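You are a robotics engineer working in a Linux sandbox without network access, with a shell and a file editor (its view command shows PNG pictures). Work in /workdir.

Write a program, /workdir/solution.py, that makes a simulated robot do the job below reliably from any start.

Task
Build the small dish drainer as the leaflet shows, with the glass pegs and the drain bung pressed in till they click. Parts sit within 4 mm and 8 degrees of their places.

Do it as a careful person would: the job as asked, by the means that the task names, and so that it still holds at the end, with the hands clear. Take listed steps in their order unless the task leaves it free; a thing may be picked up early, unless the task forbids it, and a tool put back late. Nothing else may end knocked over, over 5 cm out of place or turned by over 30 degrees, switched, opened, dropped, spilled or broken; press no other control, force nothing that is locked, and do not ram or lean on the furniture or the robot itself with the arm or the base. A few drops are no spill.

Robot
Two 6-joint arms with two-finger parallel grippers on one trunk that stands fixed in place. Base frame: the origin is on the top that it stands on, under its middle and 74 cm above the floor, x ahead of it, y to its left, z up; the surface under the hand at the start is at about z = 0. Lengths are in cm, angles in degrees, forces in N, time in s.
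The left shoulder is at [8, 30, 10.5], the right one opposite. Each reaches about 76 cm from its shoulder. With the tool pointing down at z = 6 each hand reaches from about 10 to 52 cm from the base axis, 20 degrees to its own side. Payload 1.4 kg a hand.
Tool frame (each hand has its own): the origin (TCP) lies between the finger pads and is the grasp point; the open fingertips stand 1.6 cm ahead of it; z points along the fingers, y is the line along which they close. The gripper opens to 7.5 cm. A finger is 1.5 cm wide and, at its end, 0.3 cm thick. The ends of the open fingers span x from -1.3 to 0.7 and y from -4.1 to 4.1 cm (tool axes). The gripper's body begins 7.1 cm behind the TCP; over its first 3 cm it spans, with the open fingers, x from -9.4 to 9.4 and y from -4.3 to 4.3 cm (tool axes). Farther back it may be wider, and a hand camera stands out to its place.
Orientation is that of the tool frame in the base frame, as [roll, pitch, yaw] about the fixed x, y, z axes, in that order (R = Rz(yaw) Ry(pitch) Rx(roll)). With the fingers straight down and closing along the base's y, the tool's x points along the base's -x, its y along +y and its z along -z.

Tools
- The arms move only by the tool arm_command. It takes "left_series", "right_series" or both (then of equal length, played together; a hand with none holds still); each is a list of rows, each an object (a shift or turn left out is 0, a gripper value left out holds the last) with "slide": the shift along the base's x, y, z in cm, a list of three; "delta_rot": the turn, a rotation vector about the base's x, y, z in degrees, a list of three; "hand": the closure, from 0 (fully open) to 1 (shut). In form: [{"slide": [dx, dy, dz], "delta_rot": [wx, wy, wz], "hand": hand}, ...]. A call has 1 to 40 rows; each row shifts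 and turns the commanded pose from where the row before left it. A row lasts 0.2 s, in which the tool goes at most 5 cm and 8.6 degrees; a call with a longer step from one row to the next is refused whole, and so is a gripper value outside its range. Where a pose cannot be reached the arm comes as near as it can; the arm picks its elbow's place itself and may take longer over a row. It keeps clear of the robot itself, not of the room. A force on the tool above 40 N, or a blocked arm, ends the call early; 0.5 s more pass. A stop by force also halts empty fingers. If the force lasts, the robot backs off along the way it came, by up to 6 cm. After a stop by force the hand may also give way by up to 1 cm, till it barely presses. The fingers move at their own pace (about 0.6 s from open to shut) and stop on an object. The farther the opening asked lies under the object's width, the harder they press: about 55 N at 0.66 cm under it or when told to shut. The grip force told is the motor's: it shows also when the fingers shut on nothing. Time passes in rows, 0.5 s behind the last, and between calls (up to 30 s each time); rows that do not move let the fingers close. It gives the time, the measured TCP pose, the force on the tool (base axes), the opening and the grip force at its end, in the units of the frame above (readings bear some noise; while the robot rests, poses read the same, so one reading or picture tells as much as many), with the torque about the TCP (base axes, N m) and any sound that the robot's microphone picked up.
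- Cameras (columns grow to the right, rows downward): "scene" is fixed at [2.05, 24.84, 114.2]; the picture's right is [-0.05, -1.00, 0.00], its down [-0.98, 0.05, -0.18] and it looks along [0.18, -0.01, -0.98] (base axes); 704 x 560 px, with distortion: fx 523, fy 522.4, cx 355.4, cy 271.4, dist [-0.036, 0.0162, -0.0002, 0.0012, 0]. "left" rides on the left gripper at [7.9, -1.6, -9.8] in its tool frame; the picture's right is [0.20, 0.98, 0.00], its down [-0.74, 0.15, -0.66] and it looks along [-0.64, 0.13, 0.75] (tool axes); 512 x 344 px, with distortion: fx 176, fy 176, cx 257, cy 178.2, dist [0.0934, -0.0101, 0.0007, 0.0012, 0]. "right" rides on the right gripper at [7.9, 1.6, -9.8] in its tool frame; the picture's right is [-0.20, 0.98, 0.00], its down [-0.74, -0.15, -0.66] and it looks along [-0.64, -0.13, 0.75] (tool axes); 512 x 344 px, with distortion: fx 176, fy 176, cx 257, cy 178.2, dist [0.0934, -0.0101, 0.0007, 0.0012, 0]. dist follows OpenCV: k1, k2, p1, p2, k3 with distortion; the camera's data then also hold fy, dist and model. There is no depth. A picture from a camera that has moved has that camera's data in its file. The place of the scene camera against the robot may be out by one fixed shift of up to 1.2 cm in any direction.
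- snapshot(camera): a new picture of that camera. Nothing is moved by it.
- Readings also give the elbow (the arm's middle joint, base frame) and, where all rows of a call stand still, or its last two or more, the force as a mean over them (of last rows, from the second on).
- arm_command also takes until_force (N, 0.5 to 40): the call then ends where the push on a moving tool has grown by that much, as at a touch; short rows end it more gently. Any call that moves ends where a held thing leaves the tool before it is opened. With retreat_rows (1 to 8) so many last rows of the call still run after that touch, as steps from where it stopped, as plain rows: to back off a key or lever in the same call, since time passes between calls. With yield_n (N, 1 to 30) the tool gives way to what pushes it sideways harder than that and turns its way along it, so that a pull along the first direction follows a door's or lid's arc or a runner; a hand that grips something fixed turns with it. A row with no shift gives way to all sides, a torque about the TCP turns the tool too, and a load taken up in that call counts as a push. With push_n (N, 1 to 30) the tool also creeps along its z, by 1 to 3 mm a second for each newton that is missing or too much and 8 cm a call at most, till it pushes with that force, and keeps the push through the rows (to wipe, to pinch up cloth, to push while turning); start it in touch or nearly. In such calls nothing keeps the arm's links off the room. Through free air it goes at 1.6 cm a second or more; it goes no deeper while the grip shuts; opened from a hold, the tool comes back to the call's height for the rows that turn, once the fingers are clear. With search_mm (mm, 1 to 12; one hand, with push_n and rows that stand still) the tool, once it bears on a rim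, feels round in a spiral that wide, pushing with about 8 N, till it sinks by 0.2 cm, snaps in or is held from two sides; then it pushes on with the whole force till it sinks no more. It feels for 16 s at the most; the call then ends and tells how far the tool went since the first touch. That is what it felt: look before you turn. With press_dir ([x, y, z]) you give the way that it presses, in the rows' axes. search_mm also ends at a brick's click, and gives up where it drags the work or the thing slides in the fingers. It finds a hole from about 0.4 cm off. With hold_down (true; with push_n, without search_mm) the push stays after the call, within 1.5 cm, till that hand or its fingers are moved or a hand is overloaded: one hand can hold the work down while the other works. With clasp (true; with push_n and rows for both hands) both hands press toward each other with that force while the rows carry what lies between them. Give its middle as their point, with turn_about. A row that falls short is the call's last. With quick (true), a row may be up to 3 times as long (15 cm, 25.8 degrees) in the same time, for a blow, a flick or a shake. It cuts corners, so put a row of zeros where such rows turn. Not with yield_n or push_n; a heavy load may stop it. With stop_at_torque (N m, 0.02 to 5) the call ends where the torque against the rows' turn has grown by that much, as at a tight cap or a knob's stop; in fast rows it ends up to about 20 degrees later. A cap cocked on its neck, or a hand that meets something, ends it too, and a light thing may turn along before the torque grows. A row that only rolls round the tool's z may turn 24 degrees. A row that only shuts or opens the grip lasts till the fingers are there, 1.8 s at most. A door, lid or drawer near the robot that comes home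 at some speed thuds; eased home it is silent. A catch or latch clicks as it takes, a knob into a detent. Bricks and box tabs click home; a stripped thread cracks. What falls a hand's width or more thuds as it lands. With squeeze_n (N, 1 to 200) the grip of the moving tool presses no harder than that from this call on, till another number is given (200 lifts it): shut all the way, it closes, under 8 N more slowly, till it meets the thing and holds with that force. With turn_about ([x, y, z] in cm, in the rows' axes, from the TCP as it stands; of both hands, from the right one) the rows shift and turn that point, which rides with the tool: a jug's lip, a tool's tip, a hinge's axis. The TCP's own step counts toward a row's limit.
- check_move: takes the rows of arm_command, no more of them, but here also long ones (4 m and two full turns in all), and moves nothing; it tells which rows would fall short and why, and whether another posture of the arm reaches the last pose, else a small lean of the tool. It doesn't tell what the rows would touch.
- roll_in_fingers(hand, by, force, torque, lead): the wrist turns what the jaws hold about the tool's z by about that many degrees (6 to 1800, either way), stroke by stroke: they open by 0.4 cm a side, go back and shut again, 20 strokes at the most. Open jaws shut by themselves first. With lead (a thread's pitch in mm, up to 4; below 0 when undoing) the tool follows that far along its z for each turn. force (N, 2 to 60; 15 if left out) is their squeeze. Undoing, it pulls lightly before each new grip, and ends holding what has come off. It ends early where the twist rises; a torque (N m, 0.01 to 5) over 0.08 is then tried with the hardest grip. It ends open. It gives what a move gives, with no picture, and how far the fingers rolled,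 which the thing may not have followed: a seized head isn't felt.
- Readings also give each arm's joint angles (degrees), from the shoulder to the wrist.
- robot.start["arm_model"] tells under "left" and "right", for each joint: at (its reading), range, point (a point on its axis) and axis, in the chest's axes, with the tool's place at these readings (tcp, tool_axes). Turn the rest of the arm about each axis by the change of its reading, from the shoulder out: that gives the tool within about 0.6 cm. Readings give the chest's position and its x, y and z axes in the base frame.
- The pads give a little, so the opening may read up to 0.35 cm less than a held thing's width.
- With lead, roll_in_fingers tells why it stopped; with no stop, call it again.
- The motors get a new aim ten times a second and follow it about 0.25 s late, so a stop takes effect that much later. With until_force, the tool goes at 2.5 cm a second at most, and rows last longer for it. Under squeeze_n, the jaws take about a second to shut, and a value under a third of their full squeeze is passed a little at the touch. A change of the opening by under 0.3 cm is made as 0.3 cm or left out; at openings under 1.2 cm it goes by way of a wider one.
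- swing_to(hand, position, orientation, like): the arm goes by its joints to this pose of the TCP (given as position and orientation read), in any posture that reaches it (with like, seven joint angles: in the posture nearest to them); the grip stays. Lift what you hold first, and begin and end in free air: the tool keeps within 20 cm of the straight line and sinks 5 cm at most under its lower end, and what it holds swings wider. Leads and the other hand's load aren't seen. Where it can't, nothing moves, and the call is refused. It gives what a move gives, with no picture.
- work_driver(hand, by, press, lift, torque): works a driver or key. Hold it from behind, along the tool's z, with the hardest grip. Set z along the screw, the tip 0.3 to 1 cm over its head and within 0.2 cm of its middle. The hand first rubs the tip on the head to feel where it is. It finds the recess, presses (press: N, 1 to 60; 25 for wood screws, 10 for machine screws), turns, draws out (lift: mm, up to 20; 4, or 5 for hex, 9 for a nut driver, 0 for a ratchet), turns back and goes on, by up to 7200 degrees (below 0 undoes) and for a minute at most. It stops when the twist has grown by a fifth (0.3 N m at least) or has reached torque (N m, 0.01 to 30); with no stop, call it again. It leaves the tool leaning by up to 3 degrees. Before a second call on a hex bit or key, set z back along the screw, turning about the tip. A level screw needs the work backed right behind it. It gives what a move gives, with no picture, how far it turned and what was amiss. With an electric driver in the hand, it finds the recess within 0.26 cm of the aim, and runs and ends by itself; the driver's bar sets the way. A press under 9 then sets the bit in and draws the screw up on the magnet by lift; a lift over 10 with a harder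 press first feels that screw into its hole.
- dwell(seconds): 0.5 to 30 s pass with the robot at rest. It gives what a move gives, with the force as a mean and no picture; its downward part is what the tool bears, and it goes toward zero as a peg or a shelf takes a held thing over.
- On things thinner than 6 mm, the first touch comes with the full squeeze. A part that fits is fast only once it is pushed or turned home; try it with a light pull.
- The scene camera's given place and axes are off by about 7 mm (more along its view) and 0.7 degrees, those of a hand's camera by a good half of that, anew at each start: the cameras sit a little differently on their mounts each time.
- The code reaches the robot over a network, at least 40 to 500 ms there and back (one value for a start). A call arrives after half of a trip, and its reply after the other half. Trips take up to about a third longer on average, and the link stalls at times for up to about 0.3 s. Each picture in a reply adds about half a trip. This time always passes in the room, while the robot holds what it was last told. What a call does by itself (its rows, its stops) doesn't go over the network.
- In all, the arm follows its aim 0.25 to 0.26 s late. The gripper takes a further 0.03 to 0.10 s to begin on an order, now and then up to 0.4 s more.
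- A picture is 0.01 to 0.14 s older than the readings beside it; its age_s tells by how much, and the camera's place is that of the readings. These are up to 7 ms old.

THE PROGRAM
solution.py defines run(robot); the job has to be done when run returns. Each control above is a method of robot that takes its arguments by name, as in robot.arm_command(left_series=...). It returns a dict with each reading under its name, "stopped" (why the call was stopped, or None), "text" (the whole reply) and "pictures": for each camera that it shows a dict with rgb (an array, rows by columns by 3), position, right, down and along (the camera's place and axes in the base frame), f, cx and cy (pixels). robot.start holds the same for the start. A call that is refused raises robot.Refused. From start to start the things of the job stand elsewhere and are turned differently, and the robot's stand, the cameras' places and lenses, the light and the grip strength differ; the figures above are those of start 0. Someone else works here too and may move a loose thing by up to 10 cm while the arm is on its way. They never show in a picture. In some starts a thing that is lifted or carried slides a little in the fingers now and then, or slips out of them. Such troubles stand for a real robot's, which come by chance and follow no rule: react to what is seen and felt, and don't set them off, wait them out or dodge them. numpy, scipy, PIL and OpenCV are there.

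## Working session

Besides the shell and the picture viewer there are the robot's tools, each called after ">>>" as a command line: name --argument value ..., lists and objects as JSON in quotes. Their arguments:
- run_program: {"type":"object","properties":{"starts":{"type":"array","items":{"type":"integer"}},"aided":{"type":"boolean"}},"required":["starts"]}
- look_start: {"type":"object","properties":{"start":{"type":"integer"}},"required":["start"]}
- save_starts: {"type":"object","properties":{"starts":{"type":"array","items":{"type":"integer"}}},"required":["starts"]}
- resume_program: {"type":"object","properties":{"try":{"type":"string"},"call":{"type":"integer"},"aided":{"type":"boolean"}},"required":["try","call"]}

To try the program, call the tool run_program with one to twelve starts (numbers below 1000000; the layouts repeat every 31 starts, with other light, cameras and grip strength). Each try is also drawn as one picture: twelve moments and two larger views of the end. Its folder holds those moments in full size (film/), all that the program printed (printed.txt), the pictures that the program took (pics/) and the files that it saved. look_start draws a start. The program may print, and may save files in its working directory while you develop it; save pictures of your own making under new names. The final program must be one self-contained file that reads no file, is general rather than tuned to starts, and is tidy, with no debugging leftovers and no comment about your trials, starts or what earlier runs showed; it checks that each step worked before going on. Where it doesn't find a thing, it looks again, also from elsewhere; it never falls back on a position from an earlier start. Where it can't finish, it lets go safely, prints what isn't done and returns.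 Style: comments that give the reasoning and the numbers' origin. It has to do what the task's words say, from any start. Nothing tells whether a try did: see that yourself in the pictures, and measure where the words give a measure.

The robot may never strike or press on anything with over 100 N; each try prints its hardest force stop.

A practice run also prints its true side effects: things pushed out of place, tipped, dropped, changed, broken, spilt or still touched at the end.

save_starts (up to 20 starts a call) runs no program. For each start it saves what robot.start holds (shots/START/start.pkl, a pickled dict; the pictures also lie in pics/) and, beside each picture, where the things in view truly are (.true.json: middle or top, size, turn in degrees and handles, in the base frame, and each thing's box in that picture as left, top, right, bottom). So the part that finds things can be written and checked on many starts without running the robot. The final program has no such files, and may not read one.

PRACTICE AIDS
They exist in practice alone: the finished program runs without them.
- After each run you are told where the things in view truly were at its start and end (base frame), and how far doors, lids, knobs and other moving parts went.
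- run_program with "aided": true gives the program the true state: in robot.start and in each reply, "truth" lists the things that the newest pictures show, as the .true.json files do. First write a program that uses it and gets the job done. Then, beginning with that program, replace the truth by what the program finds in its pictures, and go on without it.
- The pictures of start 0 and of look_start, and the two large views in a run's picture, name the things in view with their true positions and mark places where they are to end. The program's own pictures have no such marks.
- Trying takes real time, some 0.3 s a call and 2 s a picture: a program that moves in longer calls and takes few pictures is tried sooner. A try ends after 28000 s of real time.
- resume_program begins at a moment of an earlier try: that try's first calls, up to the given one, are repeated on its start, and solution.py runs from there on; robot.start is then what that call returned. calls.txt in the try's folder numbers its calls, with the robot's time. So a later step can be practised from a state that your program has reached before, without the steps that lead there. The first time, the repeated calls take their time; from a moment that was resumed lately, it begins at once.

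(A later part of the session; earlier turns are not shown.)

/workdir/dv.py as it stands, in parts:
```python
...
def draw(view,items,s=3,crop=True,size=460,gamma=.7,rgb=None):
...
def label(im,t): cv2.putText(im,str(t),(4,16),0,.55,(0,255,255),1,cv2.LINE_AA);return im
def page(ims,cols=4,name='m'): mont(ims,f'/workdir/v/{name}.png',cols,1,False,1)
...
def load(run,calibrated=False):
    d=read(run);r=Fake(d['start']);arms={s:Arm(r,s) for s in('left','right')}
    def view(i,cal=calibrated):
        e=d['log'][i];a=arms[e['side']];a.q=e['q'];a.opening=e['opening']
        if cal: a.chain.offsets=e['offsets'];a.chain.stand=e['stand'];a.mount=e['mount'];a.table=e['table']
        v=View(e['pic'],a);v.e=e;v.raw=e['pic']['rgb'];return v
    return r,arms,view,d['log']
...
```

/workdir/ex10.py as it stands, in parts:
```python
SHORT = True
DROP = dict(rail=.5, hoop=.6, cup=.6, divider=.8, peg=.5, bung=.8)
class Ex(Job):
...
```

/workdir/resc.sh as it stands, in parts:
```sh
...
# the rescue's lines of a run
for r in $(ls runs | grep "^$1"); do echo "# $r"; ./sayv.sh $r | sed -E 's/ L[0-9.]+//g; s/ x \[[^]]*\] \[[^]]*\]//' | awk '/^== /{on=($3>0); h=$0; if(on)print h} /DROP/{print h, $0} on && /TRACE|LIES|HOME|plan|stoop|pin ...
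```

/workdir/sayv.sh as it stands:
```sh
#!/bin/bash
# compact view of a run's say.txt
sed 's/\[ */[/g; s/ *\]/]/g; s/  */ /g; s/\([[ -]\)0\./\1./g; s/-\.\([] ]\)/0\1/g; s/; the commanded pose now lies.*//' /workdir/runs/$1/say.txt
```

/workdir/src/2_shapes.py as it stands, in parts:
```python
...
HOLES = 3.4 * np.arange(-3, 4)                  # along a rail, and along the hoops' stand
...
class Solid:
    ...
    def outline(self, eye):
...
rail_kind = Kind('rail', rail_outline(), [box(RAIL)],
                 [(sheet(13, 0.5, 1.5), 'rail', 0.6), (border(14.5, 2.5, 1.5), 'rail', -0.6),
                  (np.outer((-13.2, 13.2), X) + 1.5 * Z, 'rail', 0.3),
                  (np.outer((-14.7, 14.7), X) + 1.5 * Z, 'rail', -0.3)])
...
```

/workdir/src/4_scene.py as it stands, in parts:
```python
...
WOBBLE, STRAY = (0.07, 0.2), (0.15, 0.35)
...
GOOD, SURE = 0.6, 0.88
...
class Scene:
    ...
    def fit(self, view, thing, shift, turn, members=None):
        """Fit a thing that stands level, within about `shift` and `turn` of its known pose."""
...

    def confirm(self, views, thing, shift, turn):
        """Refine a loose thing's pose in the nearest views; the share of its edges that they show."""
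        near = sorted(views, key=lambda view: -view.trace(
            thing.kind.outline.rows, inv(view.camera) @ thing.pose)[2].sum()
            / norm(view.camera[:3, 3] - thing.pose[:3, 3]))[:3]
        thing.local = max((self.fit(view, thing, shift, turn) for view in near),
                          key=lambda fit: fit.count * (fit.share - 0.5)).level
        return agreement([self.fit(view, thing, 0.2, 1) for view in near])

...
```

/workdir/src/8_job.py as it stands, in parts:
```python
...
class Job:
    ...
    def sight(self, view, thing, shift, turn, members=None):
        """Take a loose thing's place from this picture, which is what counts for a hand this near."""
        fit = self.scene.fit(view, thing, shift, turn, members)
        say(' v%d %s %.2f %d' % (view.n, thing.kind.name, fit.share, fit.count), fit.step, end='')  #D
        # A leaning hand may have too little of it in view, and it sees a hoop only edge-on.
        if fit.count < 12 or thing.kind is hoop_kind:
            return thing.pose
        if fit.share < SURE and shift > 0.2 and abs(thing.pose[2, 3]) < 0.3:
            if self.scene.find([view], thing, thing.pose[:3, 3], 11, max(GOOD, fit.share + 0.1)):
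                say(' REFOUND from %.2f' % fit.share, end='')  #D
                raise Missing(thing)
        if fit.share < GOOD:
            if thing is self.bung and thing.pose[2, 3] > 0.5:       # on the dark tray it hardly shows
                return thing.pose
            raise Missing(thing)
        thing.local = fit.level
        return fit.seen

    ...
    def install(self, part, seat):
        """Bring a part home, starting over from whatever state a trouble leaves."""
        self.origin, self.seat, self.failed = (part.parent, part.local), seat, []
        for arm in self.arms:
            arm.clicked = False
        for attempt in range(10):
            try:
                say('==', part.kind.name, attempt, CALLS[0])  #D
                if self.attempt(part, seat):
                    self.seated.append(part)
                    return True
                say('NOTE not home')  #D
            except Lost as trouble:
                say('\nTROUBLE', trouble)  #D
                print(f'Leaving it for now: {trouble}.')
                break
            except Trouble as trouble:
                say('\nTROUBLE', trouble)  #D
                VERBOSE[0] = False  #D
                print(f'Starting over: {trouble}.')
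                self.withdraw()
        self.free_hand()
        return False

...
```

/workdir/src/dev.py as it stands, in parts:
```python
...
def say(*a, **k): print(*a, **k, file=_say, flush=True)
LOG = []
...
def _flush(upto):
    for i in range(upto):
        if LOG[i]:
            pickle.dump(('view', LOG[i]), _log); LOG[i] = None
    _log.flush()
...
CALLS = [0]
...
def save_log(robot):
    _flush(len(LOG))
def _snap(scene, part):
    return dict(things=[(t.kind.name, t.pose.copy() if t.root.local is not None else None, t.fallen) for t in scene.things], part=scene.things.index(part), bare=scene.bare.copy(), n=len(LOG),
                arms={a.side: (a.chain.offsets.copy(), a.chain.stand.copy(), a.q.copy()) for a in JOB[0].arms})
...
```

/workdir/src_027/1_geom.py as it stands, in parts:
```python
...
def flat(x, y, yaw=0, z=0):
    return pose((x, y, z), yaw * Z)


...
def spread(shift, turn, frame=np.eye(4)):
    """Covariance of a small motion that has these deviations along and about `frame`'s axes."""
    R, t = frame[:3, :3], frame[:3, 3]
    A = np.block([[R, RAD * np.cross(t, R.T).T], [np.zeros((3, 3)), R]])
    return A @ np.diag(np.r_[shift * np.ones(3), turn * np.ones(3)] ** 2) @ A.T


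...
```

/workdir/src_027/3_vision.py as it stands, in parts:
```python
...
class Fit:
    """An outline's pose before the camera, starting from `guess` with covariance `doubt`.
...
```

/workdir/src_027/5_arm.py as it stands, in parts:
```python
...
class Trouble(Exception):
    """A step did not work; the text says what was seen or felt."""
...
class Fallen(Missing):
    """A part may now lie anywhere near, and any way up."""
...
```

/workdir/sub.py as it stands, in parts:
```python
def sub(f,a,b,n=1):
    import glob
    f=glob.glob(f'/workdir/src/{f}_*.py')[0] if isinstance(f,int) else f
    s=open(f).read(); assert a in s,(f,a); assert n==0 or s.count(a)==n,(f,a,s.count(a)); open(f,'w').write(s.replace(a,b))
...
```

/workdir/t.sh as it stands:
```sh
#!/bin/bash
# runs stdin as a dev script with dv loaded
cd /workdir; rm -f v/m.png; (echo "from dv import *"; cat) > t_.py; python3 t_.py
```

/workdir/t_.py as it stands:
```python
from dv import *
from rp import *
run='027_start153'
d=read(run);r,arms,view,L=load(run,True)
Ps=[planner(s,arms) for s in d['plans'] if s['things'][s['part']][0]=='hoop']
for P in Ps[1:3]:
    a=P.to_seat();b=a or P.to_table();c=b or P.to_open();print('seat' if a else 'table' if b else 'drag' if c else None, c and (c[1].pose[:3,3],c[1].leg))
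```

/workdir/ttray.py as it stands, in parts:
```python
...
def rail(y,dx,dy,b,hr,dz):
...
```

```bash
cd /workdir && ./t.sh <<'E'
from rp import *
run='027_start150'
r,arms,view,L=load(run,True)
o=[]
for i in (19,20,24,25,26,27):
    v=view(i);F=v.e['fits']
    o.append(label(draw(v,[] if i>24 else [(f['rows'],f['pose']) for f in F[:2]],700/512,False,rgb=v.raw),f"{i} {v.e['tag']}"))
page(o,2)
E
./sayv.sh 027_start150 | sed -E 's/ L[0-9.]+//g' | grep -E "^== rail|PECK|RUB|DOWN|NOTE f" | sed 's/.*PECK/PECK/' | cut -c1-100 | sed -n 8,50p
```

```text
PECK [. .] [.13 .07 .86 -.31 .34 .12] [-.3 -.9 1.6] 2.14
PECK [-.04 -.02] [.01 -.03 .79 -.1 .13 -.18] [-1.1 .6 .4] 2.14
 DOWN [-.03 .05 .76 -.1 .13 -.28]
== rail 2 123
PECK [. .] [.07 .01 .76 .12 .02 .07] [.9 -.3 1.9] 2.14
 DOWN [-.09 .01 .75 .12 .02 .07]
== rail 3 159
PECK [. .] [.02 .08 .77 -.16 .18 .13] [. .5 1.4] 2.14
 DOWN [.01 -.09 .73 -.26 .27 .23]
== rail 4 197
PECK [. .] [-.02 -.03 .8 .11 .12 -.06] [.8 -.9 3.3] 2.14
 DOWN [.02 .03 .75 -.08 -.09 -.05]
== rail 5 234
PECK [. .] [.14 -.03 1.18 -.26 .16 .03] [-.3 1.3 -1.2] 2.14
PECK [-.08 .01] [.06 -.08 .85 .04 .37 -.07] [-.9 .3 -.9] 2.14
 RUB [.1 .12 .66 -.51 -1.54 .25]
PECK [-.11 .07] [-.06 -.06 1.34 .19 .29 .19] [-.2 .5 -1.4] 2.14
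PECK [-.06 .14] [-.17 .06 1.31 . -.03 -.12] [-.4 .9 -.8] 2.14
 NOTE feel -.38 [-.52 .1 1.1 -.02 .08 -.02] [-.9 1.8 3.5]
PECK [-.01 .15] [-.05 .03 1.38 .05 -.15 -.19] [-.8 .9 -.9] 2.14
PECK [.04 .16] [.04 .13 1.29 -.05 -.05 .1] [-1.2 .8 -1.1] 2.14
 RUB [-.08 .02 .7 -.48 -2.65 -.12]
PECK [-.04 -.09] [-.07 -.07 1.22 .18 -.06 .03] [-2. .4 -.8] 2.16
PECK [.13 .12] [.08 .09 .92 -.22 .13 .04] [.1 .6 -1.3] 2.16
 RUB [-.01 -.14 .54 -.13 -3.05 .08]
PECK [.06 -.16] [-.02 -.19 .69 .13 -.02 -.12] [-.6 2.1 .3] 2.14
 DOWN [.05 .19 .67 .13 -.02 -.02]
== rail 6 316
PECK [. .] [.08 -.04 .73 -.12 .16 -.03] [.8 .4 .9] 2.14
 DOWN [-.08 .04 .69 -.13 .16 -.02]
== rail 7 353
PECK [. .] [.02 -.05 .76 .16 -.09 .07] [.6 -2.3 3.3] 2.14
 DOWN [.03 .02 .74 .16 -.08 .27]
== rail 8 389
PECK [. .] [.04 .06 .76 -.25 .2 .08] [-.5 .3 1.5] 2.14
 DOWN [. -.09 .71 -.36 .2 .19]
== rail 9 425
PECK [. .] [.09 .04 .78 -.19 .1 .18] [. -.5 .9] 2.14
 DOWN [-.11 -.03 .74 -.2 .2 .18]
== rail 0 462
PECK [. .] [-.04 .02 .76 -.01 .06 -.02] [.7 -.7 1.6] 2.14
 DOWN [-.04 .02 .74 .09 .07 -.01]
== rail 1 499
```

View /workdir/v/m.png

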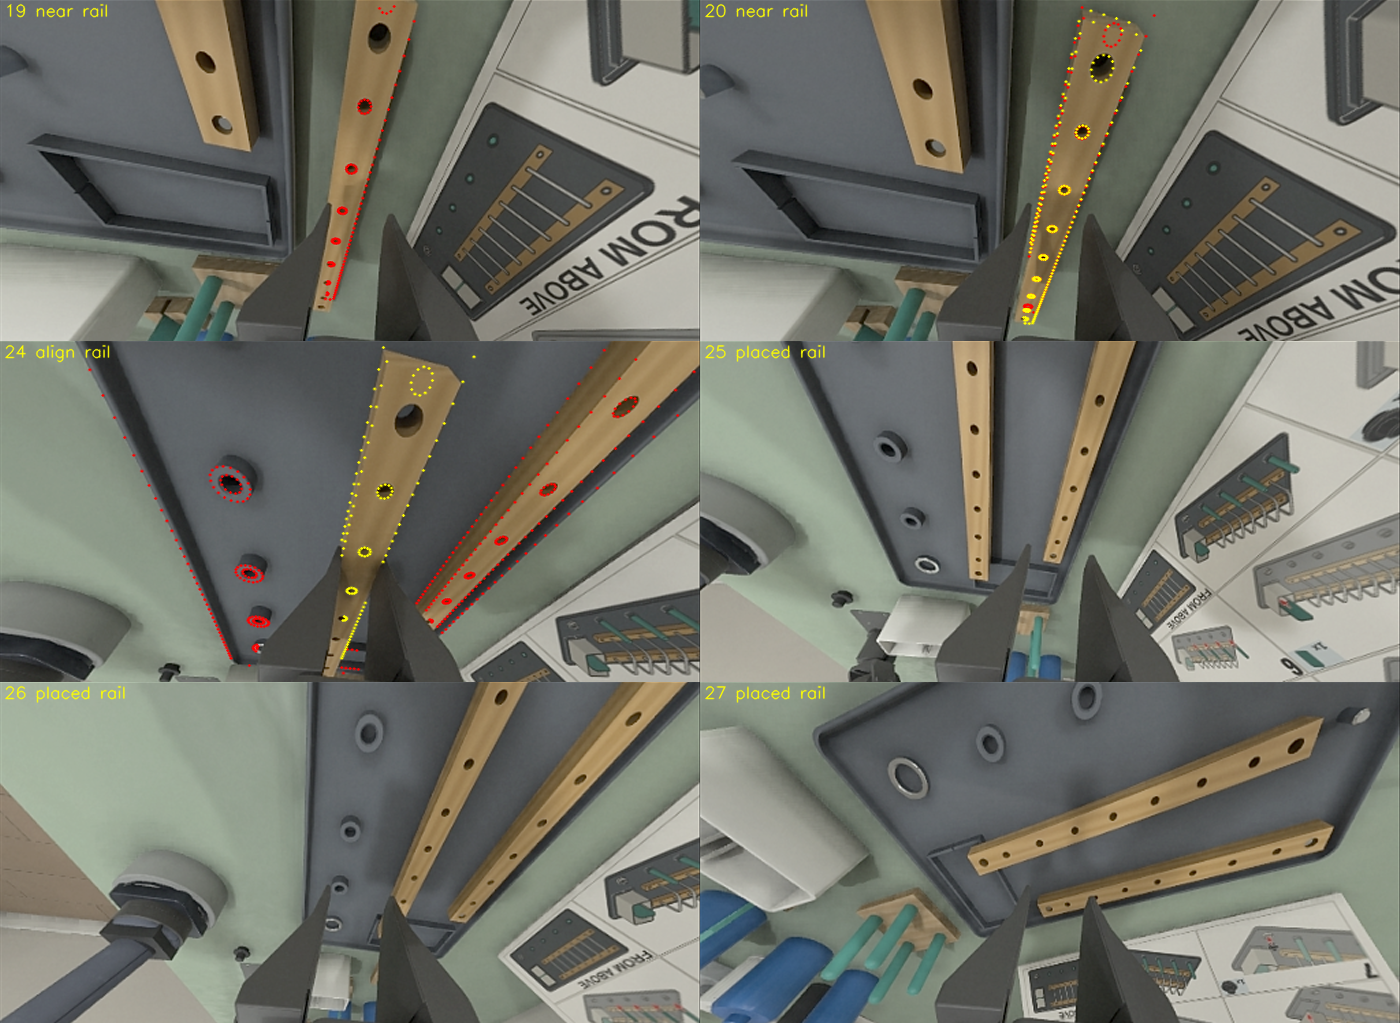

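```bash
cd /workdir && ./t.sh <<'E'
from rp import *
import os
for run in sorted(os.listdir('runs')):
    if run[:3] not in('026','027') or not os.path.exists(f'runs/{run}/log.pkl'): continue
    try: r,arms,view,L=load(run,True)
    except Exception: continue
    out=[]
    for i,e in enumerate(L):
        if e['tag'] in('hover rail','near rail','shut rail') and e['fits'] and len(out)<8:
            v=view(i);f=e['fits'][0]
            if len(f['rows'])>400: continue
            sh=[]
            for x in HOLES:
                g=f['pose']@flat(x,0)
                F=Fit(v,rail_kind.outline.rows,g,spread((.1,.1,.01),(.01,.01,.5))+spread(*STRAY,inv(g)))
                sh.append((F.share,F.count))
            o=max(sh[:3]+sh[4:])
            out.append('%s %.2f/%d %.2f/%d'%(e['tag'][0],f['share'],f['count'],*o))
    print(run[-3:],' | '.join(out))
E
```

```text
102 
104 
107 
108 
110 
111 
112 
116 
117 
118 
t97 
t98 
124 
132 
136 
140 
146 
150 
151 
153 
154 
```

```bash
cd /workdir && ./t.sh <<'E'
from rp import *
import os
for run in sorted(os.listdir('runs')):
    if run[:3] not in('026','027') or not os.path.exists(f'runs/{run}/log.pkl'): continue
    try: r,arms,view,L=load(run,True)
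    except Exception: continue
    out=[]
    for i,e in enumerate(L):
        if e['tag'] in('hover rail','near rail','shut rail') and e['fits'] and len(out)<7:
            v=view(i);f=e['fits'][0]
            if len(f['rows'])>len(rail_kind.outline.rows) or np.abs(f['rows'][:,1]).max()>2: continue
            sh=[]
            for x in HOLES:
                g=f['pose']@flat(x,0)
                F=Fit(v,f['rows'].astype(float),g,spread((.1,.1,.01),(.01,.01,.5))+spread(*STRAY,inv(g)))
                sh.append((F.share,F.count))
            o=max(sh[:3]+sh[4:])
            out.append('%s %.2f/%d %.2f/%d'%(e['tag'][0],f['share'],f['count'],*o))
    print(run[-3:],' | '.join(out))
E
```

```text
102 h 1.00/150 0.94/133 | n 1.00/151 0.92/119 | s 0.90/132 0.90/125 | h 0.99/226 0.95/201 | n 1.00/186 0.92/151 | s 0.88/129 0.92/130
104 h 1.00/195 0.94/172 | n 1.00/146 0.94/126 | s 0.94/97 0.94/98 | h 1.00/209 0.92/174 | n 0.96/181 0.86/155 | s 0.83/151 0.82/137
107 h 1.00/130 0.94/111 | n 1.00/113 0.87/94 | s 0.94/104 0.87/103 | h 1.00/208 0.93/190 | n 1.00/132 0.88/113 | s 0.98/125 0.88/106
108 h 1.00/132 0.89/113 | n 0.84/194 0.76/161 | s 0.79/125 0.78/120 | h 1.00/198 0.98/186 | n 0.99/191 0.91/136 | s 0.83/120 0.83/125
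110 h 1.00/181 0.94/156 | n 0.91/173 0.83/144 | s 0.86/135 0.83/130 | h 0.94/177 0.94/168 | n 0.99/111 0.82/92 | s 0.93/119 0.93/114
111 h 1.00/187 0.95/169 | n 0.91/206 0.88/204 | s 0.78/115 0.79/115 | h 1.00/151 0.94/132 | n 0.98/166 0.91/160 | s 0.81/114 0.81/113 | h 1.00/214 0.96/196
112 h 0.89/151 0.74/132 | n 1.00/135 0.80/116 | s 1.00/111 0.94/118 | h 0.96/220 0.90/199 | n 0.98/134 0.83/116 | s 0.97/112 0.94/116 | h 0.94/177 0.83/162
116 h 0.93/149 0.81/130 | n 0.98/158 0.88/125 | s 0.97/93 0.96/93 | h 0.93/179 0.92/164 | n 0.99/150 0.85/130 | s 0.98/122 0.98/115
117 h 1.00/198 0.94/178 | n 0.95/185 0.91/167 | s 0.79/116 0.78/116 | h 1.00/205 0.96/194 | n 0.92/214 0.86/160 | s 0.87/115 0.87/114
118 h 1.00/180 0.93/163 | n 1.00/145 0.93/126 | s 0.98/107 0.96/106 | h 0.98/192 0.91/173 | n 0.55/114 1.00/76 | h 1.00/254 0.94/221 | n 1.00/155 0.88/126
t97 h 1.00/151 0.93/132 | n 1.00/146 0.95/140 | s 0.93/116 0.93/109 | h 1.00/198 0.98/184 | n 1.00/133 0.89/114 | s 0.95/115 0.96/114
t98 h 1.00/183 0.94/163 | n 0.94/181 0.86/153 | s 0.82/125 0.83/123 | h 0.99/204 0.95/190 | n 1.00/132 0.90/113 | s 0.92/112 0.93/112
124 h 0.92/150 0.80/131 | n 1.00/133 0.83/98 | s 1.00/102 1.00/102 | h 0.96/197 0.91/166 | n 0.99/133 0.87/114 | s 0.98/93 0.98/92 | h 0.87/149 0.76/131
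132 h 0.99/170 0.88/147 | n 0.95/157 0.88/123 | s 0.80/122 0.79/117 | h 1.00/203 0.95/192 | n 0.95/200 0.90/186 | s 0.89/114 0.92/114 | h 1.00/151 0.89/133
136 h 1.00/182 0.92/160 | n 0.95/205 0.90/186 | s 0.83/118 0.81/122 | h 1.00/152 0.92/133 | n 0.96/201 0.90/183 | s 0.83/118 0.82/122 | h 0.98/180 0.96/166
140 h 1.00/186 0.91/156 | n 0.98/183 0.91/148 | s 0.89/117 0.90/113 | s 0.87/122 0.85/116 | s 0.95/144 0.97/127 | s 0.95/146 0.97/129 | s 0.83/132 0.82/50
146 h 1.00/148 0.93/129 | n 0.99/108 0.88/89 | s 0.95/93 0.89/93 | s 0.81/128 0.83/115 | h 1.00/149 0.93/130 | n 0.99/131 0.90/113 | s 0.94/99 0.94/99
150 h 1.00/254 0.94/191 | n 0.98/224 0.90/191 | s 0.90/113 0.90/112 | h 0.96/196 0.97/186 | n 0.93/122 1.00/136 | n 0.77/208 0.89/224 | s 0.80/122 0.92/126
151 h 1.00/203 0.94/177 | n 0.99/133 0.89/114 | s 0.94/94 0.93/92 | s 0.84/96 0.93/71 | h 1.00/151 0.91/113 | n 1.00/133 0.88/114 | s 0.95/94 0.95/93
153 h 1.00/190 0.94/171 | n 0.97/199 0.91/162 | s 0.81/119 0.80/126 | h 1.00/185 0.96/172 | n 0.19/113 0.37/57 | h 1.00/262 0.95/224 | n 0.95/196 0.90/143
154 h 1.00/150 0.94/131 | n 0.97/205 0.95/167 | s 0.83/125 0.88/123 | h 0.98/182 0.96/168 | n 1.00/123 0.87/104 | s 0.90/125 0.89/122
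```

```bash
cd /workdir && python3 - <<'E'
from sub import *
sub(4,'''    def confirm(self, views''','''    def slid(self, view, rail, fit):
        """Whether a rail has been moved along itself by some holes, which shows only at its ends.
        If so, that is its pose from now on."""
        before, rivals = rail.local, []
        for x in HOLES[HOLES != 0]:
            rail.local = fit.level @ flat(x, 0)
            rivals.append(self.fit(view, rail, 0.15, 0.5))
        best = max(rivals, key=lambda rival: rival.share * (rival.count > 0.7 * fit.count))
        moved = best.share > max(fit.share + 0.02, SURE) and best.count > 0.7 * fit.count
        rail.local = best.level if moved else before
        return moved

    def confirm(self, views''')
sub(8,"""        if fit.share < SURE and shift > 0.2 and abs""","""        if thing.kind is rail_kind and shift > 0.2 and self.scene.slid(view, thing, fit):
            raise Trouble('the rail has been moved')
        if fit.share < SURE and shift > 0.2 and abs""")
sub(8,"""        self.origin, self.seat, self.failed = (part.parent, part.local), seat, []
""","""        self.origin, self.seat, self.failed, misfits = (part.parent, part.local), seat, [], 0
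""")
sub(8,"""                say('NOTE not home')  #D
""","""                say('NOTE not home')  #D
                misfits += part.parent is self.tray
                if misfits == 2:
                    misfits = 0
                    raise Fallen(part, 'does not go home, and may not lie as it seemed to')
""")
sub('/workdir/src/dev.py',"""    _flush(len(LOG))
def _snap""","""    _flush(len(LOG))
    import resource; say('RSS', resource.getrusage(resource.RUSAGE_SELF).ru_maxrss // 1024, 'calls', CALLS[0], 'views', len(LOG))
def _snap""")
sub('/workdir/ex10.py',"DROP = dict(rail=.5, hoop=.6, cup=.6, divider=.8, peg=.5, bung=.8)","DROP = dict(rail=.2, hoop=.45, cup=.4, divider=1, peg=.25, bung=1)")
E
cp -r src src_028; ./build.sh src/dev.py ex10.py
```

```text
2441 solution.py
```

>>> run_program --starts '[160,161,162,163,164,165,166,167,168,169,170,171]' --aided true

```text
start 160: the program ran to its end; ended at 1769 s after 772 calls; force stops 0; side effects: none; picture: runs/028_start160/film.png
truly, at the start (base frame, cm): drainer base middle [30.5, 38.0, 1.2], turned -101.0 degrees; drainer rail middle [49.0, 53.1, 0.9], turned -90.0 degrees; drainer rail middle [49.0, 22.0, 0.9], turned -90.0 degrees; plate hoop middle [11.1, 67.7, 5.1], turned 3.0 degrees; plate hoop middle [14.5, 67.9, 5.1], turned 3.0 degrees; plate hoop middle [17.9, 68.0, 5.1], turned 3.0 degrees; plate hoop middle [21.3, 68.2, 5.1], turned 3.0 degrees; plate hoop middle [24.7, 68.4, 5.1], turned 3.0 degrees; plate hoop middle [28.1, 68.5, 5.1], turned 3.0 degrees; plate hoop middle [31.5, 68.7, 5.1], turned 3.0 degrees; cutlery cup middle [22.2, 10.6, 4.3], turned -81.0 degrees; cup divider middle [29.0, 0.1, 5.7], turned -100.0 degrees; glass peg middle [36.9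, 8.5, 5.6], turned -69.0 degrees; glass peg middle [42.1, 10.5, 5.6], turned -69.0 degrees; glass peg middle [38.9, 3.3, 5.6], turned -69.0 degrees; glass peg middle [44.1, 5.3, 5.6], turned -69.0 degrees
truly, at the end (base frame, cm): drainer base middle [30.5, 38.0, 1.2], turned -101.0 degrees; drainer rail middle [40.1, 40.6, 1.7], turned -101.0 degrees; drainer rail middle [31.3, 42.4, 1.7], turned 79.0 degrees; plate hoop middle [11.1, 67.7, 5.1], turned 3.0 degrees; plate hoop middle [14.5, 67.9, 5.1], turned 3.0 degrees; plate hoop middle [17.9, 68.1, 5.1], turned 3.0 degrees; plate hoop middle [21.3, 68.2, 5.1], turned 3.0 degrees; cutlery cup middle [31.9, 22.4, 5.1], turned -102.0 degrees; cup divider middle [32.0, 22.4, 6.5], turned 79.0 degrees; glass peg middle [26.1, 54.6, 6.1], turned 48.0 degrees; glass peg middle [42.4, 10.2, 5.6], turned -66.0 degrees; glass peg middle [24.7, 47.3, 6.1], turned 8.0 degrees; glass peg middle [44.7, 5.1, 5.6], turned -66.0 degrees; drain bung middle [10.3, -6.0, 1.3], turned -54.0 degrees; seal ring middle [23.0, -47.0, 1.0], turned -90.0 degrees; seal ring middle [23.0, -38.0, 1.0], turned -90.0 degrees
Starting over: the rail is not at its place.
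Starting over: the rail is not at its place.
Starting over: the rail was dropped.
Starting over: the cup was dropped.
Starting over: the divider was dropped.
Starting over: the bung was dropped.
Starting over: the bung was not between the fingers, which shut to 2.65 cm.
Starting over: the bung was wedged, and had to be dragged clear.
Starting over: the bung was wedged, and had to be dragged clear.
Starting over: the bung was wedged, and had to be dragged clear.
Leaving it for now: neither arm can take the bung as it lies.
Starting over: the bung was wedged, and had to be dragged clear.
Starting over: the bung was wedged, and had to be dragged clear.
Starting over: the bung was wedged, and had to be dragged clear.
Leaving it for now: neither arm can take the bung as it lies.
Not done: hoop, hoop, hoop, hoop, peg, peg, bung.

start 161: the program ran to its end; ended at 1379 s after 580 calls; force stops 0; side effects: none; picture: runs/028_start161/film.png
truly, at the start (base frame, cm): drainer base middle [27.9, 32.4, 1.2], turned -92.0 degrees; drainer rail middle [44.5, 46.6, 0.9], turned -88.0 degrees; drainer rail middle [45.0, 15.6, 0.9], turned -95.0 degrees; plate hoop middle [18.2, 64.6, 5.1], turned -6.0 degrees; plate hoop middle [21.6, 64.2, 5.1], turned -6.0 degrees; plate hoop middle [24.9, 63.9, 5.1], turned -6.0 degrees; plate hoop middle [28.3, 63.6, 5.1], turned -6.0 degrees; plate hoop middle [31.7, 63.2, 5.1], turned -6.0 degrees; plate hoop middle [35.1, 62.9, 5.1], turned -6.0 degrees; plate hoop middle [38.5, 62.6, 5.1], turned -6.0 degrees; cutlery cup middle [17.2, 4.5, 4.3], turned -94.0 degrees; cup divider middle [23.5, -5.5, 5.7], turned -97.0 degrees; glass peg middle [31.4, 5.5, 5.6], turned -89.0 degrees; glass peg middle [37.0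, 5.6, 5.6], turned -89.0 degrees; glass peg middle [31.5, -0.1, 5.6], turned -89.0 degrees; glass peg middle [37.1, 0.0, 5.6], turned -89.0 degrees
truly, at the end (base frame, cm): drainer base middle [27.9, 32.4, 1.2], turned -92.0 degrees; drainer rail middle [37.0, 36.5, 1.7], turned -92.0 degrees; drainer rail middle [28.1, 36.9, 1.7], turned 88.0 degrees; plate hoop middle [32.7, 40.1, 5.5], turned -92.0 degrees; plate hoop middle [32.8, 43.3, 5.5], turned -92.0 degrees; plate hoop middle [33.0, 46.9, 5.5], turned -92.0 degrees; plate hoop middle [28.3, 63.6, 5.1], turned -6.0 degrees; plate hoop middle [31.7, 63.3, 5.1], turned -6.0 degrees; plate hoop middle [35.1, 62.9, 5.1], turned -6.0 degrees; plate hoop middle [38.5, 62.6, 5.1], turned -6.0 degrees; cutlery cup middle [31.7, 17.2, 5.1], turned -93.0 degrees; cup divider middle [31.8, 17.2, 6.5], turned -93.0 degrees; glass peg middle [31.8, 4.8, 5.6], turned -86.0 degrees; glass peg middle [37.4, 5.1, 5.6], turned -87.0 degrees; glass peg middle [21.0, 48.2, 6.1], turned 8.0 degrees; glass peg middle [20.7, 40.7, 6.1], turned -12.0 degrees
Starting over: the hoop slipped out of the fingers.
Starting over: the hoop was dropped.
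Starting over: the hoop was wedged, and had to be dragged clear.
Starting over: the divider was dropped.
Starting over: the bung was dropped.
Not done: hoop, hoop, hoop, hoop, peg, peg.

start 162: the program ran to its end; ended at 1354 s after 606 calls; force stops 0; side effects: none; picture: runs/028_start162/film.png
truly, at the start (base frame, cm): drainer base middle [25.3, 31.8, 1.2], turned -91.0 degrees; drainer rail middle [43.7, 49.7, 0.9], turned -89.0 degrees; drainer rail middle [44.0, 17.0, 0.9], turned -90.0 degrees; plate hoop middle [11.2, 62.4, 5.1], turned -1.0 degrees; plate hoop middle [14.6, 62.4, 5.1], turned -1.0 degrees; plate hoop middle [18.0, 62.3, 5.1], turned -1.0 degrees; plate hoop middle [21.4, 62.3, 5.1], turned -1.0 degrees; plate hoop middle [24.8, 62.2, 5.1], turned -1.0 degrees; plate hoop middle [28.2, 62.1, 5.1], turned -1.0 degrees; plate hoop middle [31.6, 62.1, 5.1], turned -1.0 degrees; cutlery cup middle [21.1, 4.9, 4.3], turned -99.0 degrees; cup divider middle [31.0, -6.7, 5.7], turned -98.0 degrees; glass peg middle [33.8, 7.7, 5.6], turned -106.0 degrees; glass peg middle [39.2, 6.1, 5.6], turned -106.0 degrees; glass peg middle [32.3, 2.3, 5.6], turned -106.0 degrees; glass peg middle [37.6, 0.8, 5.6], turned -106.0 degrees
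truly, at the end (base frame, cm): drainer base middle [25.3, 31.8, 1.2], turned -91.0 degrees; drainer rail middle [34.3, 36.2, 1.7], turned -91.0 degrees; drainer rail middle [25.3, 36.4, 1.7], turned 89.0 degrees; plate hoop middle [11.2, 62.4, 5.1], turned -1.0 degrees; plate hoop middle [14.6, 62.4, 5.1], turned -1.0 degrees; plate hoop middle [18.0, 62.3, 5.1], turned -1.0 degrees; plate hoop middle [21.4, 62.3, 5.1], turned -1.0 degrees; plate hoop middle [29.8, 39.9, 5.5], turned -91.0 degrees; plate hoop middle [29.9, 42.9, 5.5], turned -91.0 degrees; plate hoop middle [29.9, 46.5, 5.5], turned -91.0 degrees; cutlery cup middle [29.4, 16.7, 5.1], turned -91.0 degrees; cup divider middle [29.4, 16.7, 6.5], turned 89.0 degrees; glass peg middle [34.0, 7.2, 5.6], turned -103.0 degrees; glass peg middle [39.5, 6.0, 5.6], turned -103.0 degrees; glass peg middle [17.9, 40.0, 6.1], turned 28.0 degrees; drain bung middle [6.0, -1.1, 1.1], turned -82.0 degrees
Starting over: the rail was dropped.
Starting over: the cup was dropped.
Starting over: the divider was dropped.
Starting over: the divider was not between the fingers, which shut to 0.0 cm.
Starting over: the bung was dropped.
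Starting over: the bung was wedged, and had to be dragged clear.
Leaving it for now: neither arm can take the bung as it lies.
Leaving it for now: neither arm can take the bung as it lies.
Not done: hoop, hoop, hoop, hoop, peg, peg, bung.

start 163: the program ran to its end; ended at 5169 s after 2387 calls; force stops 4, the hardest at 43 N; side effects: none; picture: runs/028_start163/film.png
truly, at the start (base frame, cm): drainer base middle [25.7, 32.0, 1.2], turned -91.0 degrees; drainer rail middle [43.9, 47.7, 0.9], turned -93.0 degrees; drainer rail middle [43.5, 17.3, 0.9], turned -91.0 degrees; plate hoop middle [8.2, 60.1, 5.1], turned 18.0 degrees; plate hoop middle [11.4, 61.1, 5.1], turned 18.0 degrees; plate hoop middle [14.7, 62.2, 5.1], turned 18.0 degrees; plate hoop middle [17.9, 63.2, 5.1], turned 18.0 degrees; plate hoop middle [21.1, 64.2, 5.1], turned 18.0 degrees; plate hoop middle [24.4, 65.3, 5.1], turned 18.0 degrees; plate hoop middle [27.6, 66.3, 5.1], turned 18.0 degrees; cutlery cup middle [19.8, 6.0, 4.3], turned -81.0 degrees; cup divider middle [28.0, -6.9, 5.7], turned -99.0 degrees; glass peg middle [31.2, 5.9, 5.6], turned -75.0 degrees; glass peg middle [36.6, 7.4, 5.6], turned -75.0 degrees; glass peg middle [32.7, 0.5, 5.6], turned -75.0 degrees; glass peg middle [38.1, 2.0, 5.6], turned -75.0 degrees
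truly, at the end (base frame, cm): drainer base middle [25.7, 32.0, 1.2], turned -91.0 degrees; drainer rail middle [34.8, 36.3, 1.7], turned -91.0 degrees; drainer rail middle [25.8, 36.5, 1.7], turned 89.0 degrees; plate hoop middle [7.9, 60.6, 5.1], turned 16.0 degrees; plate hoop middle [11.2, 61.6, 5.1], turned 16.0 degrees; plate hoop middle [19.6, 64.4, 6.8], turned 24.0 degrees; plate hoop middle [30.4, 43.2, 5.5], turned -91.0 degrees; plate hoop middle [30.5, 46.6, 5.5], turned -91.0 degrees; cutlery cup middle [29.8, 16.9, 5.1], turned -91.0 degrees; cup divider middle [29.9, 16.9, 6.5], turned -91.0 degrees; glass peg middle [18.6, 47.6, 6.1], turned 39.0 degrees; glass peg middle [36.9, 7.0, 5.6], turned -71.0 degrees; glass peg middle [18.4, 40.1, 6.1], turned 18.0 degrees; glass peg middle [38.7, 1.7, 5.6], turned -71.0 degrees; drain bung middle [17.9, 17.2, 2.2], turned 137.0 degrees; seal ring middle [18.0, -43.0, 1.0], turned -90.0 degrees
Starting over: the rail is not at its place.
Starting over: the hoop was dropped.
Starting over: the hoop was wedged, and had to be dragged clear.
Starting over: the hoop was wedged, and had to be dragged clear.
Starting over: the hoop was wedged, and had to be dragged clear.
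Leaving it for now: neither arm can take the hoop as it lies.
Starting over: the hoop was wedged, and had to be dragged clear.
Starting over: the hoop was wedged, and had to be dragged clear.
Starting over: the hoop was wedged, and had to be dragged clear.
Starting over: the hoop was not between the fingers, which shut to 0.0 cm.
Starting over: the hoop was not between the fingers, which shut to 0.0 cm.
Leaving it for now: neither arm can take the hoop as it lies.
Starting over: the divider was dropped.
Starting over: the divider was wedged, and had to be dragged clear.
Starting over: the divider was wedged, and had to be dragged clear.
Starting over: the divider was wedged, and had to be dragged clear.
Starting over: the bung was dropped.
Starting over: the bung was not between the fingers, which shut to 1.75 cm.
Starting over: the bung was wedged, and had to be dragged clear.
Starting over: the hoop was wedged, and had to be dragged clear.
Starting over: the hoop was not between the fingers, which shut to 0.0 cm.
Starting over: the hoop was wedged, and had to be dragged clear.
Starting over: the hoop was wedged, and had to be dragged clear.
Leaving it for now: neither arm can take the hoop as it lies.
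Starting over: the hoop was wedged, and had to be dragged clear.
Starting over: the hoop was not between the fingers, which shut to 0.0 cm.
Starting over: the hoop was wedged, and had to be dragged clear.
Starting over: the hoop was wedged, and had to be dragged clear.
Leaving it for now: neither arm can take the hoop as it lies.
Starting over: the divider was not between the fingers, which shut to 0.0 cm.
Starting over: the divider was not between the fingers, which shut to 0.0 cm.
Not done: hoop, hoop, hoop, hoop, hoop, peg, peg.

start 164: the program ran to its end; ended at 3823 s after 1683 calls; force stops 3, the hardest at 47 N; side effects: none; picture: runs/028_start164/film.png
truly, at the start (base frame, cm): drainer base middle [28.2, 31.1, 1.2], turned -89.0 degrees; drainer rail middle [44.2, 48.9, 0.9], turned -91.0 degrees; drainer rail middle [44.1, 17.4, 0.9], turned -89.0 degrees; plate hoop middle [14.3, 60.4, 5.1], turned -1.0 degrees; plate hoop middle [17.7, 60.4, 5.1], turned -1.0 degrees; plate hoop middle [21.1, 60.3, 5.1], turned -1.0 degrees; plate hoop middle [24.5, 60.2, 5.1], turned -1.0 degrees; plate hoop middle [27.9, 60.2, 5.1], turned -1.0 degrees; plate hoop middle [31.3, 60.1, 5.1], turned -1.0 degrees; plate hoop middle [34.7, 60.0, 5.1], turned -1.0 degrees; cutlery cup middle [17.8, 5.3, 4.3], turned -96.0 degrees; cup divider middle [35.6, -6.3, 5.7], turned -63.0 degrees; glass peg middle [32.7, 6.6, 5.6], turned -83.0 degrees; glass peg middle [38.2, 7.3, 5.6], turned -83.0 degrees; glass peg middle [33.4, 1.1, 5.6], turned -83.0 degrees; glass peg middle [38.9, 1.8, 5.6], turned -83.0 degrees
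truly, at the end (base frame, cm): drainer base middle [28.2, 31.1, 1.2], turned -89.0 degrees; drainer rail middle [37.1, 35.8, 1.7], turned 91.0 degrees; drainer rail middle [28.1, 35.6, 1.7], turned 91.0 degrees; plate hoop middle [13.2, 63.4, 5.1], turned -7.0 degrees; plate hoop middle [16.5, 63.1, 5.1], turned -7.0 degrees; plate hoop middle [19.9, 62.6, 5.1], turned -7.0 degrees; plate hoop middle [23.2, 62.2, 5.1], turned -7.0 degrees; plate hoop middle [32.5, 39.2, 5.5], turned -89.0 degrees; plate hoop middle [32.4, 42.5, 5.5], turned -89.0 degrees; plate hoop middle [32.3, 45.9, 5.5], turned -89.0 degrees; cutlery cup middle [14.8, -11.9, 2.8], turned 35.0 degrees; glass peg middle [20.3, 46.4, 6.1], turned -18.0 degrees; glass peg middle [20.5, 38.9, 6.1], turned 1.0 degrees; drain bung middle [21.0, 15.9, 2.2], turned -133.0 degrees; seal ring middle [18.0, -43.0, 1.0], turned -90.0 degrees; seal ring middle [18.0, -52.0, 1.0], turned -90.0 degrees
Starting over: the rail was dropped.
Starting over: the hoop was dropped.
Starting over: the cup was dropped.
Starting over: the cup was not between the fingers, which shut to 0.0 cm.
Starting over: the cup was not between the fingers, which shut to 0.0 cm.
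Starting over: the cup was not between the fingers, which shut to 0.0 cm.
Starting over: the cup was not between the fingers, which shut to 0.0 cm.
Starting over: the cup was not between the fingers, which shut to 0.0 cm.
Starting over: the cup was not between the fingers, which shut to 0.0 cm.
Starting over: the cup was not between the fingers, which shut to 0.0 cm.
Starting over: the cup was not between the fingers, which shut to 0.0 cm.
Starting over: the cup was not between the fingers, which shut to 0.0 cm.
Starting over: the bung is not at its place.
Starting over: the bung was dropped.
Starting over: the cup was not between the fingers, which shut to 0.0 cm.
Starting over: the cup was not between the fingers, which shut to 0.0 cm.
Starting over: the cup was not between the fingers, which shut to 0.0 cm.
Starting over: the cup was not between the fingers, which shut to 0.0 cm.
Starting over: the cup was not between the fingers, which shut to 0.0 cm.
Starting over: the cup was not between the fingers, which shut to 0.0 cm.
Starting over: the cup was not between the fingers, which shut to 0.0 cm.
Starting over: the cup was not between the fingers, which shut to 0.0 cm.
Starting over: the cup was not between the fingers, which shut to 0.0 cm.
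Starting over: the cup was not between the fingers, which shut to 0.0 cm.
Not done: hoop, hoop, hoop, hoop, cup, peg, peg, divider.

start 165: the program ran to its end; ended at 2960 s after 1151 calls; force stops 0; side effects: none; picture: runs/028_start165/film.png
truly, at the start (base frame, cm): drainer base middle [25.4, 33.1, 1.2], turned -86.0 degrees; drainer rail middle [45.5, 46.6, 0.9], turned -91.0 degrees; drainer rail middle [44.0, 17.0, 0.9], turned -90.0 degrees; plate hoop middle [8.8, 66.6, 5.1], turned -14.0 degrees; plate hoop middle [12.1, 65.7, 5.1], turned -14.0 degrees; plate hoop middle [18.7, 64.1, 5.1], turned -14.0 degrees; plate hoop middle [22.0, 63.3, 5.1], turned -14.0 degrees; plate hoop middle [25.3, 62.4, 5.1], turned -14.0 degrees; plate hoop middle [28.6, 61.6, 5.1], turned -14.0 degrees; cutlery cup middle [17.1, 6.7, 4.3], turned -77.0 degrees; cup divider middle [29.1, -7.0, 5.7], turned -87.0 degrees; glass peg middle [33.3, 6.0, 5.6], turned -90.0 degrees; glass peg middle [38.9, 5.9, 5.6], turned -90.0 degrees; glass peg middle [33.2, 0.4, 5.6], turned -90.0 degrees; glass peg middle [38.8, 0.3, 5.6], turned -90.0 degrees; drain bung middle [27.8, 8.0, 1.3], turned -73.0 degrees
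truly, at the end (base frame, cm): drainer base middle [25.4, 33.1, 1.2], turned -86.0 degrees; drainer rail middle [34.0, 38.2, 1.7], turned -86.0 degrees; drainer rail middle [25.1, 37.6, 1.7], turned -86.0 degrees; plate hoop middle [29.3, 41.5, 5.5], turned -86.0 degrees; plate hoop middle [29.1, 44.5, 5.5], turned -86.0 degrees; plate hoop middle [28.9, 48.1, 5.5], turned 94.0 degrees; plate hoop middle [25.4, 63.2, 5.1], turned -18.0 degrees; plate hoop middle [28.7, 62.2, 5.1], turned -18.0 degrees; cutlery cup middle [30.9, 18.4, 5.1], turned -85.0 degrees; cup divider middle [31.0, 18.4, 6.5], turned 95.0 degrees; glass peg middle [39.3, 5.6, 5.6], turned -88.0 degrees; glass peg middle [17.4, 40.6, 6.1], turned 3.0 degrees; drain bung middle [18.9, 17.6, 2.2], turned -167.0 degrees; seal ring middle [18.0, -52.0, 1.0], turned -90.0 degrees; seal ring middle [18.0, -43.0, 1.0], turned -90.0 degrees; seal rest middle [18.0, -43.0, 0.4], turned -90.0 degrees
Starting over: the hoop was dropped.
Starting over: the hoop was wedged, and had to be dragged clear.
Starting over: the divider was dropped.
Starting over: the divider was wedged, and had to be dragged clear.
Starting over: the bung was dropped.
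Not done: hoop, hoop, hoop, hoop, peg, peg.

start 166: the program ran to its end; ended at 17277 s after 6071 calls; force stops 1, the hardest at 47 N; side effects: none; picture: runs/028_start166/film.png
truly, at the start (base frame, cm): drainer base middle [25.6, 36.1, 1.2], turned -89.0 degrees; drainer rail middle [41.4, 53.0, 0.9], turned -92.0 degrees; drainer rail middle [41.2, 16.1, 0.9], turned -91.0 degrees; plate hoop middle [15.5, 65.5, 5.1], turned -3.0 degrees; plate hoop middle [18.9, 65.3, 5.1], turned -3.0 degrees; plate hoop middle [22.3, 65.1, 5.1], turned -3.0 degrees; plate hoop middle [25.6, 64.9, 5.1], turned -3.0 degrees; plate hoop middle [29.0, 64.7, 5.1], turned -3.0 degrees; plate hoop middle [32.4, 64.5, 5.1], turned -3.0 degrees; plate hoop middle [35.8, 64.3, 5.1], turned -3.0 degrees; cutlery cup middle [21.4, 5.3, 4.3], turned -92.0 degrees; cup divider middle [29.5, -3.2, 5.7], turned -92.0 degrees; glass peg middle [30.7, 11.2, 5.6], turned -90.0 degrees; glass peg middle [36.3, 11.2, 5.6], turned -90.0 degrees; glass peg middle [30.6, 5.6, 5.6], turned -90.0 degrees; glass peg middle [36.2, 5.6, 5.6], turned -90.0 degrees
truly, at the end (base frame, cm): drainer base middle [25.6, 36.0, 1.2], turned -89.0 degrees; drainer rail middle [33.5, 40.6, 1.7], turned -84.0 degrees; drainer rail middle [24.4, 40.4, 1.7], turned 96.0 degrees; plate hoop middle [15.5, 65.5, 5.1], turned -3.0 degrees; plate hoop middle [26.5, 46.2, 3.1], turned 52.0 degrees; plate hoop middle [26.2, 46.9, 2.1], turned -130.0 degrees; plate hoop middle [27.9, 50.6, 5.5], turned -89.0 degrees; cutlery cup middle [24.2, 7.3, 4.3], turned -96.0 degrees; cup divider middle [29.5, -3.2, 5.7], turned -92.0 degrees; glass peg middle [14.0, -1.6, 0.8], turned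 28.0 degrees; glass peg middle [37.7, 11.6, 5.6], turned -101.0 degrees; glass peg middle [2.0, 66.6, 0.8], turned -2.0 degrees; glass peg middle [37.4, 5.6, 5.6], turned -91.0 degrees; seal ring middle [18.0, -52.0, 1.0], turned -90.0 degrees; seal ring middle [18.0, -43.0, 1.0], turned -90.0 degrees; seal rest middle [18.0, -43.0, 0.4], turned -90.0 degrees
 right camera could not make out the base.
Starting over: the right camera could not make out the base.
Starting over: the right camera could not make out the base.
Starting over: the right camera could not make out the base.
Starting over: the right camera could not make out the base.
Starting over: the right camera could not make out the base.
Starting over: the right camera could not make out the base.
Starting over: the right camera could not make out the base.
Starting over: the right camera could not make out the base.
Starting over: the right camera could not make out the base.
Starting over: the right camera could not make out the base.
Starting over: the right camera could not make out the base.
Starting over: the right camera could not make out the base.
Starting over: the right camera could not make out the base.
Starting over: the right camera could not make out the base.
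Starting over: the right camera could not make out the base.
Starting over: the right camera could not make out the base.
Starting over: the right camera could not make out the base.
Starting over: the peg was wedged, and had to be dragged clear.
Starting over: the base is not at its place.
Starting over: the base is not at its place.
Starting over: the base is not at its place.
Starting over: the base is not at its place.
Starting over: the base is not at its place.
Starting over: the base is not at its place.
Starting over: the base is not at its place.
Starting over: the base is not at its place.
Starting over: the base is not at its place.
Starting over: the peg was not between the fingers, which shut to 0.0 cm.
Starting over: the peg was wedged, and had to be dragged clear.
Starting over: the peg was wedged, and had to be dragged clear.
Starting over: the peg was wedged, and had to be dragged clear.
Leaving it for now: neither arm can take the peg as it lies.
Starting over: the peg was wedged, and had to be dragged clear.
Starting over: the peg was wedged, and had to be dragged clear.
Starting over: the base is not at its place.
Starting over: the base is not at its place.
Starting over: the base is not at its place.
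Starting over: the base is not at its place.
Starting over: the base is not at its place.
Starting over: the base is not at its place.
Starting over: the base is not at its place.
Starting over: the base is not at its place.
Leaving it for now: neither arm can take the bung as it lies.
Not done: hoop, hoop, hoop, hoop, cup, peg, peg, peg, peg, divider, bung.

start 167: the program ran to its end; ended at 1664 s after 781 calls; force stops 0; side effects: none; picture: runs/028_start167/film.png
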